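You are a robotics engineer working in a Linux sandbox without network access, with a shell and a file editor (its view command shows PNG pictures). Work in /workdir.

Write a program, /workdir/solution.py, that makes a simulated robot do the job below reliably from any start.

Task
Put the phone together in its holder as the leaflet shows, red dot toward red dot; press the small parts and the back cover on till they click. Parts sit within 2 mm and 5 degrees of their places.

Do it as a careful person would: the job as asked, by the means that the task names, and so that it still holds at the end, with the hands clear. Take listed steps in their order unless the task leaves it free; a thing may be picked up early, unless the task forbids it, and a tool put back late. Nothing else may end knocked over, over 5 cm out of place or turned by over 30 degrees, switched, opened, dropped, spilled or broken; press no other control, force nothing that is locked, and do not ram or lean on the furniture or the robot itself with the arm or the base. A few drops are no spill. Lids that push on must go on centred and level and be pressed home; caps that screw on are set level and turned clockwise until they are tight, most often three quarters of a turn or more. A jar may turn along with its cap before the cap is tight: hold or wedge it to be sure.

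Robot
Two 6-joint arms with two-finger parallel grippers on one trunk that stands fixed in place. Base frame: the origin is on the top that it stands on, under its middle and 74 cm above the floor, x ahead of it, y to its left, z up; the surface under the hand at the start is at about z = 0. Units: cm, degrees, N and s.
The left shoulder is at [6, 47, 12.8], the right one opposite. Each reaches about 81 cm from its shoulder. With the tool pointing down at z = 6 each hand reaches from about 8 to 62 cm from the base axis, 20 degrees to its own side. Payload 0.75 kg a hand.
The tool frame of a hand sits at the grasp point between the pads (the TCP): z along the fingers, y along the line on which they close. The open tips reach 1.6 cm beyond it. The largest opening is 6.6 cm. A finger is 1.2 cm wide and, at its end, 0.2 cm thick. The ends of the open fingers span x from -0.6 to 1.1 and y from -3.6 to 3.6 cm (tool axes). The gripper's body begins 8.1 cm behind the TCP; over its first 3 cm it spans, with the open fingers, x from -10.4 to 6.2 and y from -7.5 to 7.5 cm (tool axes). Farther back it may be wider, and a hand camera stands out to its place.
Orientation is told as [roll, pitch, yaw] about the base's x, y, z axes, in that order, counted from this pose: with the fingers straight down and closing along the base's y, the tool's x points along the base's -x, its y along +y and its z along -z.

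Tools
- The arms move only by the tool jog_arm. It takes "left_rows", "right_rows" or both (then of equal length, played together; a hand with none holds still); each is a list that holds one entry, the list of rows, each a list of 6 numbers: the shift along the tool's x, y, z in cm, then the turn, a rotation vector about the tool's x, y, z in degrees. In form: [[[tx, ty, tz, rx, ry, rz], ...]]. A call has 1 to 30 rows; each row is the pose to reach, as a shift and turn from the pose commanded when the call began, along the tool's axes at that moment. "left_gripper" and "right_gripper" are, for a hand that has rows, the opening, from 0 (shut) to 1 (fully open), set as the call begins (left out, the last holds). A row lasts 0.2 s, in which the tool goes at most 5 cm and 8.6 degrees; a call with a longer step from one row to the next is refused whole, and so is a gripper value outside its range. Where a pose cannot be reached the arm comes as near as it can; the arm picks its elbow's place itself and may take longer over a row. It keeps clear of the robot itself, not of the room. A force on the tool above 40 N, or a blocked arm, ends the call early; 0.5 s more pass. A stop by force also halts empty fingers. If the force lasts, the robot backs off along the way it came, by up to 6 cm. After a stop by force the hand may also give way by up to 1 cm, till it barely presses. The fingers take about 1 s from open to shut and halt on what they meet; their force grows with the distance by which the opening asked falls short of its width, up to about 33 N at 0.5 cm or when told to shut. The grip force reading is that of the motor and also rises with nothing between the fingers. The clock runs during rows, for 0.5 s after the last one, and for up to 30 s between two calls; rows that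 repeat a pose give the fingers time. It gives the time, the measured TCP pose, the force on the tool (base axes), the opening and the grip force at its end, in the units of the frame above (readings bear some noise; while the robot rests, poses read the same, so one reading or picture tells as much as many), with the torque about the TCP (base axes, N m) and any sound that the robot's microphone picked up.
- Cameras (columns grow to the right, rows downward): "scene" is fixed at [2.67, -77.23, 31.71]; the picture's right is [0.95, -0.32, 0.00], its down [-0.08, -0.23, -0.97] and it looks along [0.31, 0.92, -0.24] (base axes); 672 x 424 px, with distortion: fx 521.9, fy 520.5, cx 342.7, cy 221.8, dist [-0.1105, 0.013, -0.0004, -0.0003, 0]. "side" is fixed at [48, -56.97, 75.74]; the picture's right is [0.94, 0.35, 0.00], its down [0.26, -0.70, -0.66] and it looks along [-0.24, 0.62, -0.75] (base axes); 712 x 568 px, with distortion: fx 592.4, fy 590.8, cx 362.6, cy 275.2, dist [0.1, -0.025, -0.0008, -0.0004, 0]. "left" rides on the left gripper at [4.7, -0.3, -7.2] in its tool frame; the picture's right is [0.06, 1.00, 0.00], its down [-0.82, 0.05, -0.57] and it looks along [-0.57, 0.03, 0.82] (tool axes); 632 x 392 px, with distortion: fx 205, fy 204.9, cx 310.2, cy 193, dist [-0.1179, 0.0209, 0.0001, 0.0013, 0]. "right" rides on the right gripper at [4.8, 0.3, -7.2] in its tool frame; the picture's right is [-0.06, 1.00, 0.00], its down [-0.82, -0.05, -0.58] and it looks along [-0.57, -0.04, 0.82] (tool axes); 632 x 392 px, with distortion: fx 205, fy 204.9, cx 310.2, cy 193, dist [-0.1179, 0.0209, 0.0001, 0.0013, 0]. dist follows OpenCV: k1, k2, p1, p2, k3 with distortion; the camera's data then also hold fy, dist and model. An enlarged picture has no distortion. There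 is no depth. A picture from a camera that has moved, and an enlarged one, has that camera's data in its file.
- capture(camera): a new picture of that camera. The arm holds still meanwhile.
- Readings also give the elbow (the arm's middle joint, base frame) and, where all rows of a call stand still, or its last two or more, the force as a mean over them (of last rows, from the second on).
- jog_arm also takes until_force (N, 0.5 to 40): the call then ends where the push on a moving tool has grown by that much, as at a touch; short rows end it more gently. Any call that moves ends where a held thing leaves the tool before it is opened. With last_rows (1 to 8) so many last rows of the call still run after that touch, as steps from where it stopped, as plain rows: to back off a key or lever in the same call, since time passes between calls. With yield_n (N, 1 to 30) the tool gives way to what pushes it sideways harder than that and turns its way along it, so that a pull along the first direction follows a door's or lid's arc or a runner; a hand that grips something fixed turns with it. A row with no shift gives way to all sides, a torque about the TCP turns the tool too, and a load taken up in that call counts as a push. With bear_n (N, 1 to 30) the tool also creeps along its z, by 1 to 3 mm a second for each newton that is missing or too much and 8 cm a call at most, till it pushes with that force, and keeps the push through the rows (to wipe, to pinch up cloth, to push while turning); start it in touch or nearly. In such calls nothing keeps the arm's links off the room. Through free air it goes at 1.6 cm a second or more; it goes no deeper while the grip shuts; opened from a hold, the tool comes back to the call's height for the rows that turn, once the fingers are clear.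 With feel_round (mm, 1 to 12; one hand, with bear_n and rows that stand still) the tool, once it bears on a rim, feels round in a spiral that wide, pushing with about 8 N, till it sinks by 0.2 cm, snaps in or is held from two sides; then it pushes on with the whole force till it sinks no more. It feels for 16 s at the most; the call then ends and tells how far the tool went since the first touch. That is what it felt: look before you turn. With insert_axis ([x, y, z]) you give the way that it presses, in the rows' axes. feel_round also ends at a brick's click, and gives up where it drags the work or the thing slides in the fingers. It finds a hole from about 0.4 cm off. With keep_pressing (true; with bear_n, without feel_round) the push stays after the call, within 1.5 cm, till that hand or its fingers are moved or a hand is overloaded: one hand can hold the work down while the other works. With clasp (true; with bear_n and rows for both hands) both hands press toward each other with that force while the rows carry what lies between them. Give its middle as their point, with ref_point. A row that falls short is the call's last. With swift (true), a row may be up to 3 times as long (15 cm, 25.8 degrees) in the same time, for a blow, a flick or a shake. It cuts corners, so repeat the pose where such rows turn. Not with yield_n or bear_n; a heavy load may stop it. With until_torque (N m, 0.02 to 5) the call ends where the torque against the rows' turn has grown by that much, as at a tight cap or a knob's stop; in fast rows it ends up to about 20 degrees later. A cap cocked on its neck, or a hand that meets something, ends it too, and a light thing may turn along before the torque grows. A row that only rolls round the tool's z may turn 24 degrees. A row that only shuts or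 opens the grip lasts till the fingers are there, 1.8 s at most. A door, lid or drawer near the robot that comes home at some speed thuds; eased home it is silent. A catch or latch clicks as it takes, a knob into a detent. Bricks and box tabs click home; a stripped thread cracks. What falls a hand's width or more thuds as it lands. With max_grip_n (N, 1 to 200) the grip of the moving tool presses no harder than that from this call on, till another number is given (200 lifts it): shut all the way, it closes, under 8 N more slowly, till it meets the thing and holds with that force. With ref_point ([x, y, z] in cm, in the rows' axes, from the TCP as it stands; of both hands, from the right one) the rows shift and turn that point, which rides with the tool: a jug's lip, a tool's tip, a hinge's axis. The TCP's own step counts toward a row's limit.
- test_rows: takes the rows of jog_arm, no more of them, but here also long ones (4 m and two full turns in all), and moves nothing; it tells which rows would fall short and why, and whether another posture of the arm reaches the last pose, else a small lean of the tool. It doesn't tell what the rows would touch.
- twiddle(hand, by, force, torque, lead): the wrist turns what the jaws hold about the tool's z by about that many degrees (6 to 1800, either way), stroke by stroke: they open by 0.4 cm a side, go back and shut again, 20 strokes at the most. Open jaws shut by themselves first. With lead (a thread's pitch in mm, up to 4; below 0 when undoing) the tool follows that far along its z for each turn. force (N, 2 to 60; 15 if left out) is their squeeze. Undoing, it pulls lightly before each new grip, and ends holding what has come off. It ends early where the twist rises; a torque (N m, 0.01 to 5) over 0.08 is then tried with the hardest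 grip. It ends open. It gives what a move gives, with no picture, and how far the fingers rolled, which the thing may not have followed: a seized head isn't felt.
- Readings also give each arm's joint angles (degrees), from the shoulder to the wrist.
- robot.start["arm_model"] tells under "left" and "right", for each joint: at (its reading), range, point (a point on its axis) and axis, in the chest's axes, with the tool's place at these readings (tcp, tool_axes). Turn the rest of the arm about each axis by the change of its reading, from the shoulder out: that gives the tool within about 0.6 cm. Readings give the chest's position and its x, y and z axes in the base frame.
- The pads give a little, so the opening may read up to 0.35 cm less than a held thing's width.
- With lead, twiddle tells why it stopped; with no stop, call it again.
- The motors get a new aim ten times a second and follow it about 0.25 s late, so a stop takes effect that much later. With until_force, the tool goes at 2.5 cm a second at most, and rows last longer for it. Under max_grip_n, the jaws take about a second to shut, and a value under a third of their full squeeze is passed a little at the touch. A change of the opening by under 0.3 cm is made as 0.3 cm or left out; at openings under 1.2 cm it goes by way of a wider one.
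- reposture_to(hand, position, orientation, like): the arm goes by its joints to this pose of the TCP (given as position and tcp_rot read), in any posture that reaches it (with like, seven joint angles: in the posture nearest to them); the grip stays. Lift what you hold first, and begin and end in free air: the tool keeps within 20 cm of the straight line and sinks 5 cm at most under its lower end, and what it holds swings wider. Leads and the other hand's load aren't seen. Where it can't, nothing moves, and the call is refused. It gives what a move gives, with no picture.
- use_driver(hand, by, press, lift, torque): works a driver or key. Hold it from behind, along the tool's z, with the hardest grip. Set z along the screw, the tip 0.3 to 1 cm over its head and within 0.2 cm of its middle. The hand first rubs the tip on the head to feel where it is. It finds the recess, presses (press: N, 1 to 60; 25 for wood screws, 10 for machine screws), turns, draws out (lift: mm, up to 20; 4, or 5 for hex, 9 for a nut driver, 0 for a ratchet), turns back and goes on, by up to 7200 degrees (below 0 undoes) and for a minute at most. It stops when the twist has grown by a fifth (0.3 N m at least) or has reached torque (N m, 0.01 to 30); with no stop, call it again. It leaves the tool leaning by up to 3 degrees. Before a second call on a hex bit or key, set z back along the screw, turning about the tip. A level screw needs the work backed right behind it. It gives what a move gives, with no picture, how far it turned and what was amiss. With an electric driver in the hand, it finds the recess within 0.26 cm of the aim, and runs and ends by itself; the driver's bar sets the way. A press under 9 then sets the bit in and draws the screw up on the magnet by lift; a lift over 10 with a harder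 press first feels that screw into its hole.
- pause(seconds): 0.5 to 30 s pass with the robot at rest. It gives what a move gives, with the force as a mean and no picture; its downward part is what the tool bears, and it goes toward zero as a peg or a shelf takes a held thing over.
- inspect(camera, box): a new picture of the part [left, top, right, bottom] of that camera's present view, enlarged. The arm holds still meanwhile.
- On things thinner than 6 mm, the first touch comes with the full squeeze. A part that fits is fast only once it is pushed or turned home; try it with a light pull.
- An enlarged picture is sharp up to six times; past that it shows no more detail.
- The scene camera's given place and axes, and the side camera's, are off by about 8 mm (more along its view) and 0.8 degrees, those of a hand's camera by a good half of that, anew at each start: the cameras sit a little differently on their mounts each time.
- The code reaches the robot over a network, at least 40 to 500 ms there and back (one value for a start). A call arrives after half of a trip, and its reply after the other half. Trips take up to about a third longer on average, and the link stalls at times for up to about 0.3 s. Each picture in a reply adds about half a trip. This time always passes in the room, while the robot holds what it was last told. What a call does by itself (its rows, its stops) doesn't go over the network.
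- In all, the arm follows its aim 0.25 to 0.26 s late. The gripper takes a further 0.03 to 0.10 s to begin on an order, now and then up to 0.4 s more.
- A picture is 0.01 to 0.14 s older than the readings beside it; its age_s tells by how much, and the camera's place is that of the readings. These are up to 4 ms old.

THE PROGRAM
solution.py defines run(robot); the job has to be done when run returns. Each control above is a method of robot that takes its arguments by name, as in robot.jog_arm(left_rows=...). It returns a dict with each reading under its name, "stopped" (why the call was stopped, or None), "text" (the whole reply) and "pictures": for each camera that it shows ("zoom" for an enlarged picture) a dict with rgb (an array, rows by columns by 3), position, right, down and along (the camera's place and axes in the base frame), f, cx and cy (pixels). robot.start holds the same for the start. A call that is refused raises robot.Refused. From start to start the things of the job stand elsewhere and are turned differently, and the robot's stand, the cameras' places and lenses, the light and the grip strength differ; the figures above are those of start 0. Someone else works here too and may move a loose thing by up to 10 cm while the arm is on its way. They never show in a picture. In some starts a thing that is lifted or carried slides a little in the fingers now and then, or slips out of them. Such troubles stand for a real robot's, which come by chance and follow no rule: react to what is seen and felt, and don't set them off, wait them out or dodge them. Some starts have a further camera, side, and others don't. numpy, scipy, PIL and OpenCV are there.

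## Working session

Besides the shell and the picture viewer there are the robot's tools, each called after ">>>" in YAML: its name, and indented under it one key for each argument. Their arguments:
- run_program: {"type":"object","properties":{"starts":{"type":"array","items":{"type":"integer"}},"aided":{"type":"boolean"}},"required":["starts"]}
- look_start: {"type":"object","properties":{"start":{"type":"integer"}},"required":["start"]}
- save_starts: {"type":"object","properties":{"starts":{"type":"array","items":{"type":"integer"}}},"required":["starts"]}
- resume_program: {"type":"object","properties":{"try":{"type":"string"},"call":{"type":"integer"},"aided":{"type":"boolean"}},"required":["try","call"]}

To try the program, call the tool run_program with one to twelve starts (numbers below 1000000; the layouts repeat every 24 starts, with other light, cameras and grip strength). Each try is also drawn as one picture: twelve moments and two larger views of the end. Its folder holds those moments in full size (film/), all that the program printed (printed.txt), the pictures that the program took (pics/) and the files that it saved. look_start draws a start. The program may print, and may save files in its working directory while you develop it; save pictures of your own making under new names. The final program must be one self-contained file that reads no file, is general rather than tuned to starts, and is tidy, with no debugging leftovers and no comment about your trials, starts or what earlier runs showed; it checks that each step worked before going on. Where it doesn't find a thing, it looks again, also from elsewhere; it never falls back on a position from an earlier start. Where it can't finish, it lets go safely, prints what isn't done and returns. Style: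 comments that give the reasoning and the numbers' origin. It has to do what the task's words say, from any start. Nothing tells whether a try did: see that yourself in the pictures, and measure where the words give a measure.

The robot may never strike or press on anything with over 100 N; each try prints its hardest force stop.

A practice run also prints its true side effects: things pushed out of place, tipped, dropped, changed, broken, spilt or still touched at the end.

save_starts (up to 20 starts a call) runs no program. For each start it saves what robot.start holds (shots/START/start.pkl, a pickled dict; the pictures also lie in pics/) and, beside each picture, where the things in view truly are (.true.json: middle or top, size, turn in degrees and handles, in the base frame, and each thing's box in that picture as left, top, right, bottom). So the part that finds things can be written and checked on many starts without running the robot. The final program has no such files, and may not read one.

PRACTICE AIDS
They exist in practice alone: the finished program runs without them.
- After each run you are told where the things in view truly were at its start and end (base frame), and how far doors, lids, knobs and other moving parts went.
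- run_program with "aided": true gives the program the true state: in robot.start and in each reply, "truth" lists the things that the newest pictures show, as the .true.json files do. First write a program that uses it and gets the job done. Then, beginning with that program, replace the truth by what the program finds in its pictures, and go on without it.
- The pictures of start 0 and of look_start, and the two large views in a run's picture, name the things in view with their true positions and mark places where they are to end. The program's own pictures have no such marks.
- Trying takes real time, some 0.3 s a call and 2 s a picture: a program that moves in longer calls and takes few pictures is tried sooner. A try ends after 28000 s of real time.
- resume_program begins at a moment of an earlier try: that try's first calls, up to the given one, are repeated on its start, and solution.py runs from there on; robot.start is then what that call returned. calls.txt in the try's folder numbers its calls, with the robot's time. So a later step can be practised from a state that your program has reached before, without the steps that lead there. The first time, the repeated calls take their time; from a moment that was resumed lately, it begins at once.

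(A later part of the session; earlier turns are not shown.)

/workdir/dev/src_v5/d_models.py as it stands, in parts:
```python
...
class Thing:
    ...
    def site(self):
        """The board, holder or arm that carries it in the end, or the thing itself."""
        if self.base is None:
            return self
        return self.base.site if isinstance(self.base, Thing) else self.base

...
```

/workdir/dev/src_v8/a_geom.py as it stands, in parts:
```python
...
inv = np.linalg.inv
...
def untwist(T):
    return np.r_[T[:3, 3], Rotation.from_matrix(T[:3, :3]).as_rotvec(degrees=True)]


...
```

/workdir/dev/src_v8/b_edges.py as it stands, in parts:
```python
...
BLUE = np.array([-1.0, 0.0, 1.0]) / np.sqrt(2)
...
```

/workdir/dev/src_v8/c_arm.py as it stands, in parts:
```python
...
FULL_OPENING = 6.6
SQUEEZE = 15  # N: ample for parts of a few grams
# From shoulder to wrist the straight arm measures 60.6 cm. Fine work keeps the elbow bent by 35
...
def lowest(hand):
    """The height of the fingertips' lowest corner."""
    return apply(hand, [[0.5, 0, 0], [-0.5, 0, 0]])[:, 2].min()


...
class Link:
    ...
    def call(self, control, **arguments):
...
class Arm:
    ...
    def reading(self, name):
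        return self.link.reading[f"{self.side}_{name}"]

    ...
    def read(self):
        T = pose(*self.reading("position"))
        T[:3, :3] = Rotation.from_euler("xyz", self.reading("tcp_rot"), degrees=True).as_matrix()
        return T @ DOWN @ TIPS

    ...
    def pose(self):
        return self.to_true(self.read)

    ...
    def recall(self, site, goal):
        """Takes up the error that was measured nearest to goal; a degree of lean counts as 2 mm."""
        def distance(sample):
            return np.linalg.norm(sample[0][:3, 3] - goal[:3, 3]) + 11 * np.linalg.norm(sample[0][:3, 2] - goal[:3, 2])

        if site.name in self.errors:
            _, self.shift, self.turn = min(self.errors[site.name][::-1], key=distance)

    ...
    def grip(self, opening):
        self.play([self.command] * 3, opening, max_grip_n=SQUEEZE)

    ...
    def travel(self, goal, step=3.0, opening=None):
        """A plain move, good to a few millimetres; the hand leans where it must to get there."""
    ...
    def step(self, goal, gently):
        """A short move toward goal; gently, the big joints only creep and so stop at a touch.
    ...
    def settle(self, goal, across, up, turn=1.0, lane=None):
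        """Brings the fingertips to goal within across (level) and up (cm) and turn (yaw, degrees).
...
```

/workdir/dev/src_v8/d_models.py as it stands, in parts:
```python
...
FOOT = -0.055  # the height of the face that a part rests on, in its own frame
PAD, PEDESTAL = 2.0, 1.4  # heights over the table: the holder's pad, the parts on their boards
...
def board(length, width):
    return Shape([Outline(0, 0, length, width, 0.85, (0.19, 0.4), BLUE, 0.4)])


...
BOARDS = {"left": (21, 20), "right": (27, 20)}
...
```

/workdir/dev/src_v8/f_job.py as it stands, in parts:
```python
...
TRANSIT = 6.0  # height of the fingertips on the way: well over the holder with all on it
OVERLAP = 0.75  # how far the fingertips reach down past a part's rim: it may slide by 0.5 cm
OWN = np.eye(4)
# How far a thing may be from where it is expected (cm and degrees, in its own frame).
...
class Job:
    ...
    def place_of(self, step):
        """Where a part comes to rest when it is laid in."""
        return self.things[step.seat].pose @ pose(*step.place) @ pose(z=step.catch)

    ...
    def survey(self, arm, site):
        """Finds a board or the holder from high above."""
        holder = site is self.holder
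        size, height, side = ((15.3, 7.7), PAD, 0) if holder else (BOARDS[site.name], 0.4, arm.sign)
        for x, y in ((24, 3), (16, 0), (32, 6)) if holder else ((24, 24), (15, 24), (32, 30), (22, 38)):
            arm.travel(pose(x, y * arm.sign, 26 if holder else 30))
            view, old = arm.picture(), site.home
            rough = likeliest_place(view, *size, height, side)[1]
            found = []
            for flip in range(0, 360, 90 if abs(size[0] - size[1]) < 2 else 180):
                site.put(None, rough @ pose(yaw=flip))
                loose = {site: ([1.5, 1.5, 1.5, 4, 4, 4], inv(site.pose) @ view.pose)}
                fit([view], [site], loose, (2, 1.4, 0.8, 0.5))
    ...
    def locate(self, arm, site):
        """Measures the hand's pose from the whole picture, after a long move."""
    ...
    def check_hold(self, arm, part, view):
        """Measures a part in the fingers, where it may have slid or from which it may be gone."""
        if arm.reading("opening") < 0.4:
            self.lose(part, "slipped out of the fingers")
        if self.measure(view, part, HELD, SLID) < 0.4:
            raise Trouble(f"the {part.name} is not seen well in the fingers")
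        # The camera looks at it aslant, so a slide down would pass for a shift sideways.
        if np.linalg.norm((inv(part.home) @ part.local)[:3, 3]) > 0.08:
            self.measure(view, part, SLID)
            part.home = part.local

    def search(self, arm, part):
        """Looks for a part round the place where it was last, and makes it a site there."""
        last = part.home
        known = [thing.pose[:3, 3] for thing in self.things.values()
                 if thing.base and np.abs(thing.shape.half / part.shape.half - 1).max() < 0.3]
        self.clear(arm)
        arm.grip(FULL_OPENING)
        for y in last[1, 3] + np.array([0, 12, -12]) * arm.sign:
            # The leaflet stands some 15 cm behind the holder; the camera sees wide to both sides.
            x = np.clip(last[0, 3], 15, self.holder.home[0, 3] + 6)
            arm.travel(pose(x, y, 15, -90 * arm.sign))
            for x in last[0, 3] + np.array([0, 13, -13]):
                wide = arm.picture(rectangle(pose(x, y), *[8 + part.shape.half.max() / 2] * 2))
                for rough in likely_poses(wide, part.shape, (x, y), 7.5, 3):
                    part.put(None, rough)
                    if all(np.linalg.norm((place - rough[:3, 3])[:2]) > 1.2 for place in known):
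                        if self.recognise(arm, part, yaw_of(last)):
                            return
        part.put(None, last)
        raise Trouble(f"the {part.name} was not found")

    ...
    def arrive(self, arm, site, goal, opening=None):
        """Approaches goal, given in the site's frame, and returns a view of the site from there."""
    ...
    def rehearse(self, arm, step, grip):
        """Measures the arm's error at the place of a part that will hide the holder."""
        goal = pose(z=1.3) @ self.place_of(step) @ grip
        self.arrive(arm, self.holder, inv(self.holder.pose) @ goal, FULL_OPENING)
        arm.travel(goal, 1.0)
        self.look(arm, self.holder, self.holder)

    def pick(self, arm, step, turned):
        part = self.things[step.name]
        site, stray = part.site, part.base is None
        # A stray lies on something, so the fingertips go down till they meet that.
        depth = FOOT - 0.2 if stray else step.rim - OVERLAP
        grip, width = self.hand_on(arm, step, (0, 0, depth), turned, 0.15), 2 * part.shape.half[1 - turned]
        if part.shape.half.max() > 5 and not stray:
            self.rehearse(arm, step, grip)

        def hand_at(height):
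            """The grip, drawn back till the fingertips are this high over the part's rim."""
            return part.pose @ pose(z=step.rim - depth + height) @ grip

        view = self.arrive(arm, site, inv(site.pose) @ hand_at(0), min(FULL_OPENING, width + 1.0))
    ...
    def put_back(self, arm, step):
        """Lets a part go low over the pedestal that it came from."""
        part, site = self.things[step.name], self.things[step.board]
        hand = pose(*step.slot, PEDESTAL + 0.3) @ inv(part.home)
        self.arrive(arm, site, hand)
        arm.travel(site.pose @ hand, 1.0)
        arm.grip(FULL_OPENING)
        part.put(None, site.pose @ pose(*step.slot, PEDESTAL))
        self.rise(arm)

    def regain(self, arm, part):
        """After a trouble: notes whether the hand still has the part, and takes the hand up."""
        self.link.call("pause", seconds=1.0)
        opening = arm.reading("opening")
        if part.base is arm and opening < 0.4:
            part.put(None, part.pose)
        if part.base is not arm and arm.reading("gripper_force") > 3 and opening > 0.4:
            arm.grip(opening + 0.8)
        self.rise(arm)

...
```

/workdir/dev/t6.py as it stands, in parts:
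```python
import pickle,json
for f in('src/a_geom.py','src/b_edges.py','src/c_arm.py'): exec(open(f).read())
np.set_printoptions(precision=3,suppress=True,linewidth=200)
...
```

```bash
cd /workdir/dev; cat src/d_models.py src/e_find.py; cat hooks.py mk3.py r1.py; cat ov.py
```

```text
# ---------------------------------------------------------------- the things

# All measures (cm) come from fitting these outlines to hand camera pictures from all sides. A
# part's x points to the red dot once it is in the phone.
SIGNS = (1, -1)
FOOT = -0.055  # the height of the face that a part rests on, in its own frame
PAD, PEDESTAL = 2.0, 1.4  # heights over the table: the holder's pad, the parts on their boards
FLOOR, WALL = 0.2, 0.78  # heights in the frame
PCB, FENCE = 0.065, 0.12  # a circuit board's thickness, and its sockets' height over it


def circle(x, y, diameter, z, contrast, step=0.1):
    return Outline(x, y, diameter, diameter, diameter / 2, z, contrast, step)


def block(length, width, height, *marks):
    """A small box with marks on its top. Its sides mirror what is round it, so they are left out."""
    return Shape([Outline(0, 0, length, width, 0, height, ANY, min(0.2, width / 12)), *marks],
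                 [(0, 0, length, width, 0, height)])


def socket(x, y, length, width, contrast):
    return [Outline(x, y, length + 0.16, width + 0.16, 0.12, (PCB, PCB + FENCE), contrast, 0.12, False),
            Outline(x, y, length, width, 0.05, (PCB + 0.11, PCB), -contrast, 0.12, False)]


def board(length, width):
    return Shape([Outline(0, 0, length, width, 0.85, (0.19, 0.4), BLUE, 0.4)])


STOPS = ([(i * 4.79, j * 3.53, 1.8, 0.615) for i in SIGNS for j in SIGNS]
         + [(i * 7.325, 0, 0.615, 3.6) for i in SIGNS])
HOLDER = Shape([Outline(0, 0, 15.32, 7.73, 0.1, (0.87, PAD), BLUE, 0.25, False),
                Outline(0, 0, 19.11, 10.33, 0.6, (0, 0.79), BLUE, 0.4, False),
                circle(8.626, 0, 1.28, 0.87, RED, 0.15),
                *[circle(i * 8.677, j * 4.285, 0.32, 1.0, DARK, 0.1) for i in SIGNS for j in SIGNS],
                *[Outline(x, y, a, b, 0, 2.337, ANY, 0.15, False) for x, y, a, b in STOPS],
                *[Outline(x, y, a - 0.4, b - 0.4, 0, 2.543, LIGHT, 0.15, False) for x, y, a, b in STOPS]],
               [(0, 0, 15.3, 7.7, 0.87, PAD), *[(x, y, a - 0.1, b - 0.1, PAD, 2.337) for x, y, a, b in STOPS]])

SHAPES = {
    "frame": Shape([Outline(0, 0, 14.03, 6.41, 0.95, (0.1, WALL), ANY, 0.2),
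                    Outline(0, 0, 13.58, 5.955, 0.735, (WALL, FLOOR), LIGHT, 0.2),
                    Outline(-1.105, 0, 5.0, 4.2, 0, 0.213, DARK, 0.2),
                    circle(4.606, 0, 1.29, 0.213, RED, 0.15),
                    *[Outline(x, 0, 0.2, 5.6, 0, (FLOOR, 0.54), DARK, 0.2, False) for x in (-4.512, 2.3)]],
                   [(0, 0, 13.4, 5.8, 0, FLOOR), *[(0, i * 3.09, 12.4, 0.22, 0, WALL) for i in SIGNS],
                    *[(i * 6.9, 0, 0.22, 4.8, 0, WALL) for i in SIGNS],
                    *[(x, 0, 0.16, 5.9, 0, 0.5) for x in (-4.512, 2.3)]]),
    "main board": Shape([Outline(0, 0, 4.29, 5.855, 0.7, (0.02, PCB), ANY, 0.15, False),
                         Outline(-0.945, -1.655, 1.3, 1.3, 0, 0.234, DARK),
                         Outline(0.354, -1.356, 0.9, 0.9, 0, 0.234, DARK),
                         Outline(-0.349, -1.597, 3.01, 2.0, 0, (PCB, 0.125), RED, 0.15),
                         Outline(-1.63, 0.296, 0.607, 1.01, 0, 0.135, WARM),
                         *socket(-0.987, 1.85, 1.673, 1.673, RED), *socket(0.914, 1.85, 1.372, 1.372, RED)],
                        [(0, 0, 4.29, 5.855, 0, PCB)]),
    "charging board": Shape([Outline(0, 0, 2.07, 5.866, 0.65, (0.02, PCB), ANY, 0.12, False),
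                             Outline(0.545, 0.295, 0.607, 1.01, 0, 0.13, WARM),
                             Outline(-0.66, 0, 0.696, 0.886, 0.1, 0.27, WARM, 0.1, False),
                             *socket(0.07, 1.603, 1.665, 1.07, WARM), *socket(0.07, -1.435, 1.665, 1.572, DARK)],
                            [(0, 0, 2.07, 5.866, 0, PCB)]),
    "large camera": block(1.61, 1.61, 0.313, circle(0, 0, 1.206, (0.313, 0.412), DARK)),
    "small camera": block(1.31, 1.31, 0.313, circle(0, 0, 0.981, (0.313, 0.412), DARK)),
    "shield": block(3.2, 2.2, 0.093, *[circle(0.46 * (i - 2.5), 0.6 * j, 0.13, 0.093, DARK, 0.12)
                                       for i in range(6) for j in (-1, 0, 1)]),
    "vibration motor": block(1.61, 1.01, 0.3, Outline(0, 0, 1.01, 0.606, 0.164, 0.3, -RED)),
    "loudspeaker": block(1.61, 1.51, 0.33, Outline(0, 0, 1.156, 1.057, 0.22, 0.33, LIGHT)),
    "battery": block(6.53, 5.874, 0.361, Outline(2.96, 0, 0.61, 5.874, 0, 0.361, WARM, 0.2),
                     Outline(1.654, 2.3, 1.5, 1.2, 0.42, 0.361, GREEN)),
    "connector strip": Shape([Outline(0, 0, 7.51, 1.01, 0, 0.025, WARM, 0.15),
                              *[Outline(i * 4.06, 0, 0.614, 1.01, 0, 0.038, ANY) for i in SIGNS]],
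                             [(0, 0, 8.73, 1.01, -0.02, 0.025)]),
    "back cover": Shape([Outline(0, 0, 14.0, 6.385, 0.935, 0.075, ANY, 0.2),
                         circle(3.606, 1.85, 1.607, 0.22, LIGHT), circle(3.606, 1.85, 1.13, 0.22, DARK),
                         circle(5.507, 1.85, 1.306, 0.22, LIGHT), circle(5.507, 1.85, 0.917, 0.22, DARK)],
                        [(0, 0, 14.0, 4.8, 0, 0.075), (0, 0, 12.4, 6.385, 0, 0.075),
                         (0, 0, 13.5, 5.9, 0, 0.075)]),
}

BOARDS = {"left": (21, 20), "right": (27, 20)}


@dataclass
class Step:
    """What there is to know about one part."""

    name: str
    board: str  # the board it lies on, and so the arm that fetches it
    slot: tuple  # its place on that board
    seat: str  # what it goes into
    place: tuple  # its place in that
    rim: float  # the height of the sides that the fingers take
    catch: float = 0  # how far above its place it rests till it is pressed; 0: it only lies there
    turned: bool = False  # the fingers close along its x, not its y


# The leaflet's order.
STEPS = [
    Step("frame", "left", (0.045, -5.2), "holder", (0, 0, PAD - FOOT), WALL),
    Step("main board", "left", (-6.585, 4.8), "frame", (4.593, 0, FLOOR - FOOT), PCB),
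    Step("charging board", "right", (-10.82, 4.6), "frame", (-5.7, 0, FLOOR - FOOT), PCB),
    Step("large camera", "left", (1.03, 4.79), "main board", (-0.987, 1.85, 0.105), 0.313, 0.12, True),
    Step("small camera", "left", (6.63, 4.79), "main board", (0.914, 1.85, 0.105), 0.313, 0.12),
    Step("shield", "right", (5.2, 7.0), "main board", (-0.345, -1.6, 0.253), 0.093, 0.12, True),
    Step("vibration motor", "right", (-5.4, 7.0), "charging board", (0.07, 1.603, 0.11), 0.3, 0.12),
    Step("loudspeaker", "right", (-5.4, 2.2), "charging board", (0.07, -1.435, 0.11), 0.33, 0.12),
    Step("battery", "right", (8.607, -5.615), "frame", (-1.106, 0, FLOOR - FOOT), 0.361),
    Step("connector strip", "right", (5.2, 2.2), "frame", (-1.093, 0.295, 0.66), 0.025, 0.12),
    Step("back cover", "right", (-5.2, -5.62), "frame", (0, 0, WALL - FOOT), 0.075, 0.15),
]


def likeliest_place(view, length, width, z, side):
    """Where a blue rectangle of this size lies at height z, as (score, level pose), or roughly so.

    The picture is laid flat on a grid; the score is the share of a band inside the rectangle's
    edge that is blue and of a band outside it that is not. side keeps to one half of the table.
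    """
    cell = 0.5
    xs, ys = np.arange(-5, 65, cell), np.arange(-60, 60, cell)
    grid = np.stack([*np.meshgrid(xs, ys, indexing="ij"), np.full((len(xs), len(ys)), z)], -1)
    pixels = view.project(grid)
    colour = view.colours(pixels)
    blue = (colour[..., 2] - colour[..., 0]) > 0.15 * colour.sum(-1) + 2
    flat = (np.where(blue, 1, -1) * view.free(pixels)).astype(np.float32)
    u, v = np.meshgrid(*[np.arange(-40, 41) * cell] * 2, indexing="ij")
    best = (-1, None)
    for yaw in range(-180, 0, 4):
        c, s = np.cos(np.radians(yaw)), np.sin(np.radians(yaw))
        out = np.maximum(np.abs(c * u + s * v) - length / 2, np.abs(c * v - s * u) - width / 2)
        bands = np.float32((out > -2) & (out < 0)) - np.float32((out > 0) & (out < 1.5))
        score = cv2.filter2D(flat, -1, bands, borderType=cv2.BORDER_CONSTANT) / np.abs(bands).sum()
        score[:, side * ys < 0] = -1
        i, j = np.unravel_index(score.argmax(), score.shape)
        if score[i, j] > best[0]:
            best = score[i, j], pose(xs[i], ys[j], 0, yaw)
    return best


def likely_poses(view, shape, around, span, count):
    """Level poses within span (cm) of around where a shape's edges run along edges in the picture.

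    The picture is laid flat at the heights where a thing may lie: the table, a board's pedestals
    and the phone. Directions are doubled angles, so light and dark count alike and clutter cancels.
    """
    cell = max(0.08, shape.half.max() / 30)
    arm = int(np.hypot(*shape.half) / cell) + 2
    steps = np.arange(-int(span / cell) - arm, int(span / cell) + arm + 1) * cell
    places = np.stack(np.meshgrid(around[0] + steps, around[1] + steps, indexing="ij"), -1)
    found = []
    for z in (0.2, PEDESTAL, PAD + 0.7):
        pixels = view.project(np.dstack([places, np.full(places.shape[:2], z + shape.top)]))
        gx, gy = np.gradient(cv2.GaussianBlur(view.colours(pixels), (0, 0), 1.0), axis=(0, 1))
        field = ((gx + 1j * gy) ** 2).sum(-1) / ((gx ** 2 + gy ** 2).sum(-1) + GRAIN ** 2 / 2)
        field = (field * view.free(pixels)).astype(np.complex64)
        for yaw in np.linspace(0, 360, int(np.pi * shape.half.max() / cell), endpoint=False):
            T, kernel = pose(yaw=yaw), np.zeros((2 * arm + 1,) * 2, np.complex64)
            cells = (apply(T, shape.far)[:, :2] / cell).round().astype(int) + arm
            np.add.at(kernel, tuple(cells.T), (apply(T, shape.outward) @ [1, 1j, 0]) ** 2 / len(cells))
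            score = sum(cv2.filter2D(part(field).copy(), -1, part(kernel).copy()) for part in (np.real, np.imag))
            score = score[arm:-arm, arm:-arm]
            i, j = np.unravel_index(score.argmax(), score.shape)
            found.append((score[i, j], pose(*places[i + arm, j + arm], z, yaw)))
    best = []
    for score, T in sorted(found, key=lambda candidate: -candidate[0]):
        if score > 0.2 and all(np.linalg.norm((T - other)[:2, 3]) > 1 for other in best):
            best.append(T)
    return best[:count]


# ======== development hooks
import pickle, base64, os, sys, traceback, zlib, time
np.set_printoptions(precision=2, suppress=True, linewidth=200)
class Dev:
    lastc = '-'; calls = 0; pics = 0; log = None; job = None; seen = []; views = []
def note(*a):
    if Dev.log is None: Dev.log = open('log.txt', 'w')
    print(f'[{Dev.calls} {Dev.job.link.reading["time_s"]:.0f}s]' if Dev.job else '', *a, file=Dev.log, flush=True)
_call = Link.call
def call(self, control, **k):
    try: r = _call(self, control, **k)
    except Trouble as e: Dev.calls += 1; note('   REFUSED', control, e); raise
    Dev.calls += 1; Dev.lastc = control
    extra = [l for l in r['text'].split('\n') if not l.startswith(('left', 'right', 'chest', 'time_s', 'stops so far'))]
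    if r.get('heard') or control != 'inspect' and (extra or r.get('stopped')): note('   REPLY', control, r.get('stopped'), extra)
    return r
Link.call = call
def state(job): return {n: (None if t.base is None else t.base.name if isinstance(t.base, Thing) else '@' + t.base.side, t.home, t.local, t.play) for n, t in job.things.items()}
def record(view, things, others, tag, arm=None):
    """Saves the picture and all poses; overlays are drawn offline."""
    os.makedirs('ov', exist_ok=True)
    pickle.dump(dict(jpg=cv2.imencode('.jpg', view.rgb.astype('u1'), [1, 96, cv2.IMWRITE_JPEG_SAMPLING_FACTOR, cv2.IMWRITE_JPEG_SAMPLING_FACTOR_444])[1], mask=cv2.imencode('.png', view.masked)[1], f=view.f, centre=view.centre, pose=view.pose,
                     T=state(Dev.job), arms={s: a.pose for s, a in Dev.job.arms.items()}, things=[t.name for t in things], others=[t.name for t in others], tag=tag, calls=Dev.calls), open(f'ov/{Dev.pics:04d}.pkl', 'wb'))
    Dev.pics += 1; return Dev.pics - 1
_fit = fit
def fit(views, things, loose, reaches, others=()):
    share = _fit(views, things, loose, reaches, others); Dev.last = (views, things, others, share); return share
def wrapm(cls, name, after):
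    f = getattr(cls, name)
    def g(self, *a, **k):
        c = Dev.calls; r = f(self, *a, **k); after(self, r, Dev.calls - c, *a, **k); return r
    setattr(cls, name, g)
def off(t): return untwist(inv(t.home) @ t.local)
def after_look(job, r, n, arm, site, at, *a, **k):
    near = [t for t in job.on(site) if t.play and (t is at or t.name in ('frame', 'main board', 'charging board') and site is job.holder)]
    note('  look', arm.side, site.name, record(r, job.on(site), [], 'look'), 'share %.2f' % Dev.last[3], 'shift', arm.shift, 'turn', untwist(arm.turn)[3:], 'z %.2f' % arm.pose[2, 3], *['| %s %.2f %s' % (t.name[:4], t.share, (off(t) * [100, 100, 100, 10, 10, 10]).round().astype(int)[[0, 1, 5]]) for t in near])
def after_locate(job, r, n, arm, site, *a, **k):
    note('  locate', arm.side, site.name, bool(r), record(Dev.last[0][0], job.on(site), [], 'locate') if site.local is not None else '', 'share %.2f' % Dev.last[3], 'shift', arm.shift, 'turn', untwist(arm.turn)[3:])
def after_measure(job, r, n, view, thing, *a, **k):
    v, b, o, s = Dev.last; s = r
    note('  measure', thing.name, 'in', getattr(thing.base, 'name', 'hand'), record(v[-1], b, o, 'measure'), 'share %.2f' % s, 'off', off(thing), 'local', untwist(inv(thing.local))[:3] if isinstance(thing.base, Arm) else thing.local[:3, 3])
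def after_settle(arm, r, n, goal, *a, **k):
    note('  settle', r, n, 'calls', np.array(a), k, 'z %.2f' % goal[2, 3], 'miss', arm.pose[:3, 3] - goal[:3, 3], untwist(inv(goal) @ arm.pose)[3:].round(1), 'F', arm.reading('contact_force')); note('        trace', ' '.join(Dev.seen)); Dev.seen.clear()
def after_grip(arm, r, n, *a, **k): note('  grip', a, k, arm.reading('opening'), arm.reading('gripper_force'))
def after_calibrate(arm, r, n): note('  calibrate', arm.side, r, 'share %.2f' % Dev.last[3], untwist(Dev.last[1][0].local))
wrapm(Job, 'look', after_look); wrapm(Job, 'locate', after_locate); wrapm(Job, 'survey', after_locate); wrapm(Job, 'measure', after_measure); wrapm(Arm, 'calibrate', after_calibrate)
_play = Arm.play
def play(self, commands, *a, **k):
    r = _play(self, commands, *a, **k)
    if {sys._getframe(i).f_code.co_name for i in (1, 2)} & {'push', 'drag'}: Dev.seen.append('(%d %d %d|%.0f)' % (*(self.pose[:3, 3] - Dev.push0) * 100, self.reading('contact_force')[2]))
    return r
Arm.play = play
_push = Arm.push
def push(self, *a, **k):
    Dev.push0 = self.pose[:3, 3]; r = _push(self, *a, **k); note('     push', self.link.clicked, 'from', Dev.push0, *Dev.seen); Dev.seen.clear(); return r
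Arm.push = push
_drag = Arm.drag
def drag(self, *a, **k):
    Dev.push0 = self.pose[:3, 3]; r = _drag(self, *a, **k); note('     drag', a, 'from', Dev.push0, *Dev.seen); Dev.seen.clear(); return r
Arm.drag = drag
_print = print
def print(*a, **k):
    _print(*a, **k)
    if 'file' not in k: note('!! PRINT', *a)
_miss = Arm.miss
def miss(self, goal):
    m = _miss(self, goal)
    if sys._getframe(1).f_code.co_name == 'settle': Dev.seen.append('%s(%d %d %d)' % (Dev.lastc[0], *(-m[:3] * 100)))
    return m
Arm.miss = miss
wrapm(Arm, 'settle', after_settle); wrapm(Arm, 'grip', after_grip)
def checkpoint(job, tag):
    A = {s: {k: getattr(a, k) for k in ('mount', 'shift', 'turn', 'errors', 'command')} for s, a in job.arms.items()}
    st = Dev.start
    start = {k: v for k, v in st.items() if k not in ('pictures', 'truth')}; start['pictures'] = {s: {k: (v if k != 'rgb' else np.zeros(v.shape[:2] + (0,))) for k, v in st['pictures'][s].items()} for s in job.arms}
    pickle.dump(dict(A=A, T=state(job), start=start, calls=Dev.calls, done=getattr(job, 'done', None)), open(f'cp_{Dev.calls}.pkl', 'wb')); note('== checkpoint', Dev.calls, tag, 'cpu %.0f' % time.process_time())
def begin(robot):
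    if RESUME is None:
        Dev.start = robot.start; Dev.job = Job(robot); return Dev.job
    c = pickle.loads(zlib.decompress(base64.b64decode(RESUME)))
    class R:
        start = start0 = c['start']; Refused = robot.Refused
        def __getattr__(s, k): return getattr(robot, k)
    Dev.start = c['start']; job = Dev.job = Job(R()); Dev.calls = c['calls']
    job.link.reading = robot.start if 'left_position' in robot.start else None
    if job.link.reading is None: job.link.call('pause', seconds=0.5)
    for s, a in job.arms.items(): a.__dict__.update(c['A'][s])
    if c.get('done') is not None: job.done = c['done']
    for n, (b, h, l, p) in c['T'].items(): job.things[n].put(None if b is None else job.arms[b[1:]] if b[0] == '@' else job.things[b], h, p); job.things[n].local = l
    return job
def cp_before(name):
    f = getattr(Job, name)
    def g(self, arm, step, *a, **k):
        checkpoint(self, name + ' ' + step.name); return f(self, arm, step, *a, **k)
    setattr(Job, name, g)
for _n in ('pick', 'place', 'seat', 'search', 'put_back'): cp_before(_n)
wrapm(Job, 'offsets', lambda job, r, n, arm, step: note('  OFFSETS', step.name, 'share %.2f' % job.things[step.name].share, 'off', off(job.things[step.name])))
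import sys,glob,base64,zlib
# usage: mk3.py main.py [checkpoint]
s=''.join(open(f).read() for f in sorted(glob.glob('/workdir/dev/src/*.py')))
if len(sys.argv)>1:
    s+=open('/workdir/dev/hooks.py').read()
    s+='RESUME = %r\n'%(base64.b64encode(zlib.compress(open(sys.argv[2],'rb').read())).decode() if len(sys.argv)>2 else None)
    s+=open('/workdir/dev/'+sys.argv[1]).read()
compile(s,'s','exec'); open('/workdir/solution.py','w').write(s)
def run(robot):
    job=begin(robot)
    try:
        if RESUME is None: job.prepare(); job.done=0
        for step in STEPS[job.done:]:
            job.install(step); print(step.name, Dev.calls); job.done+=1
    except Trouble as t: print('GAVE UP',t)
    finally: checkpoint(job,'end')
    job.finish()
import sys
from lib import *
from mont import mont
ims=[]
for i in eval('list(['+sys.argv[2]+'])'):
    v,T,d=load(sys.argv[1],abs(i)); ims.append(overlay(v,[T[n] for n in d['things']],[T[n] for n in d['others']],f"{i} c{d['calls']} {d['tag']}") if i>=0 else v.rgb.astype('u1'))
mont(ims,int(sys.argv[3]) if len(sys.argv)>3 else 2,'/workdir/dev/m.png',None,float(sys.argv[4]) if len(sys.argv)>4 else 1)
```

```bash
cd /workdir/dev; cp -r src src_v9; python3 - <<'EOF'
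import re
def sub(path, old, new):
    s=open(path).read(); assert s.count(old)==1, (path, old, s.count(old)); open(path,'w').write(s.replace(old,new))
J='src/f_job.py'; A='src/c_arm.py'
sub(A,"SQUEEZE = 15  # N: ample for parts of a few grams","SQUEEZE = 8  # N: ample for parts of a few grams, and a harder grip would roll the thin ones over")
sub(J,"OVERLAP = 0.75  # how far the fingertips reach down past a part's rim: it may slide by 0.5 cm\n","")
sub(J,"""        # A stray lies on something, so the fingertips go down till they meet that.
        depth = FOOT - 0.2 if stray else step.rim - OVERLAP
""","""        # A long part has more leverage, so it is taken deeper, down to 0.15 cm over its board.
        depth = max(step.rim - max(0.75, 0.25 + part.shape.half.max() / 5), BOARD + 0.15 - PEDESTAL)
        if stray:  # it lies on something, and the fingertips go down till they meet that
            depth = FOOT - 0.2
""")
sub('src/d_models.py',"PAD, PEDESTAL = 2.0, 1.4  # heights over the table: the holder's pad, the parts on their boards",
 "PAD, BOARD, PEDESTAL = 2.0, 0.4, 1.4  # heights over the table: the holder, a board, the parts on it")
sub('src/d_models.py',"(0.19, 0.4), BLUE","(0.19, BOARD), BLUE")
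sub(J,"(BOARDS[site.name], 0.4, arm.sign)","(BOARDS[site.name], BOARD, arm.sign)")
sub(J,"((24, 24), (15, 24), (32, 30), (22, 38))","((24, 24), (15, 24), (32, 30))")
sub(J,"goal = pose(z=1.3) @ self.place_of(step) @ grip","goal = pose(z=1.1 - lowest(grip)) @ self.place_of(step) @ grip")
sub(J,"""        if np.linalg.norm((inv(part.home) @ part.local)[:3, 3]) > 0.08:
""","""        shift, turn = np.linalg.norm(untwist(inv(part.home) @ part.local).reshape(2, 3), axis=1)
        if shift > 0.08 or turn > 2:
""")
sub(J,"""            arm.travel(pose(x, y, 15, -90 * arm.sign))
""","""            lookout = pose(x, y, 15, -90 * arm.sign)
            arm.recall(self.holder, lookout)
            arm.travel(lookout)
""")
sub(J,"""        hand = pose(*step.slot, PEDESTAL + 0.3) @ inv(part.home)
        self.arrive(arm, site, hand)
        arm.travel(site.pose @ hand, 1.0)
        arm.grip(FULL_OPENING)
""","""        hand = pose(*step.slot, PEDESTAL + 0.2) @ inv(part.local)
        self.arrive(arm, site, hand)
        arm.travel(pose(z=1) @ site.pose @ hand, 1.0)
        self.locate(arm, site)
        arm.settle(site.pose @ hand, 0.08, 0.1)
        arm.grip(FULL_OPENING)
""")
sub(J,"""        self.link.call("pause", seconds=1.0)
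        opening = arm.reading("opening")
        if part.base is arm""","""        self.link.call("pause", seconds=4.0)  # fingers that lost a wide part take this long to meet
        opening = arm.reading("opening")
        if part.base is arm""")
EOF
grep -n "left the tool" -r ../runs/098_start3/log.txt | head -3; grep -n -A6 "left the tool" ../runs/098_start3/log.txt | cut -c1-250 | head -20; sed -n 1,60p ../runs/098_start3/calls.txt | cut -c1-200 | tail -22
```

```text
27:[78 106s]    REPLY jog_arm stopped in row 4 (left hand): the held thing left the tool; the commanded pose is now the measured one ['stopped in row 4 (left hand): the held thing left the tool; the commanded pose is now the measured one']
28:[78 106s] !! PRINT Trying again, since the left arm was stopped: stopped in row 4 (left hand): the held thing left the tool; the commanded pose is now the measured one.
27:[78 106s]    REPLY jog_arm stopped in row 4 (left hand): the held thing left the tool; the commanded pose is now the measured one ['stopped in row 4 (left hand): the held thing left the tool; the commanded pose is now the measured one']
28:[78 106s] !! PRINT Trying again, since the left arm was stopped: stopped in row 4 (left hand): the held thing left the tool; the commanded pose is now the measured one.
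29-[79 108s] == checkpoint 79 place frame cpu 2
30-[83 112s] !! PRINT Trying again, since the frame slipped out of the fingers.
31-[84 114s] == checkpoint 84 search frame cpu 2
32-[85 116s]   grip (6.6,) {} 6.55 0.1
33-[89 119s]   measure frame in hand 13 share 0.25 off [  0.21  -0.08   1.9   -3.24 -11.9    0.55] local [27.76 -2.33  4.6 ]
34-[89 119s]   measure frame in hand 14 share 0.26 off [-0.21  0.08  1.89  3.2  11.81  0.55] local [27.76 -2.33  4.59]
39 49.9 s inspect
40 50.9 s reposture_to
41 51.7 s reposture_to
42 52.5 s reposture_to
43 53.4 s reposture_to
44 54.2 s reposture_to
45 55.4 s pause
46 55.5 s inspect
47 59.2 s pause
48 60.0 s reposture_to
49 63.6 s pause
50 64.5 s reposture_to
51 65.3 s reposture_to
52 66.1 s reposture_to
53 67.0 s reposture_to
54 67.8 s reposture_to
55 68.6 s reposture_to
56 69.4 s reposture_to
57 70.3 s reposture_to
58 71.1 s reposture_to
59 71.9 s reposture_to
60 73.0 s pause
```

```bash
cd /workdir/dev; python3 - <<'EOF'
def sub(path, old, new):
    s=open(path).read(); assert s.count(old)==1, (path, old, s.count(old)); open(path,'w').write(s.replace(old,new))
J='src/f_job.py'
sub(J,"""        self.link.call("pause", seconds=4.0)  # fingers that lost a wide part take this long to meet
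        opening = arm.reading("opening")
        if part.base is arm""","""        for _ in range(5):  # fingers that have lost a wide part take a while to meet
            opening = arm.reading("opening")
            self.link.call("pause", seconds=2.0)
            if abs(arm.reading("opening") - opening) < 0.1:
                break
        if part.base is arm""")
EOF
python3 mk3.py r1.py
```

```text
(no output)
```

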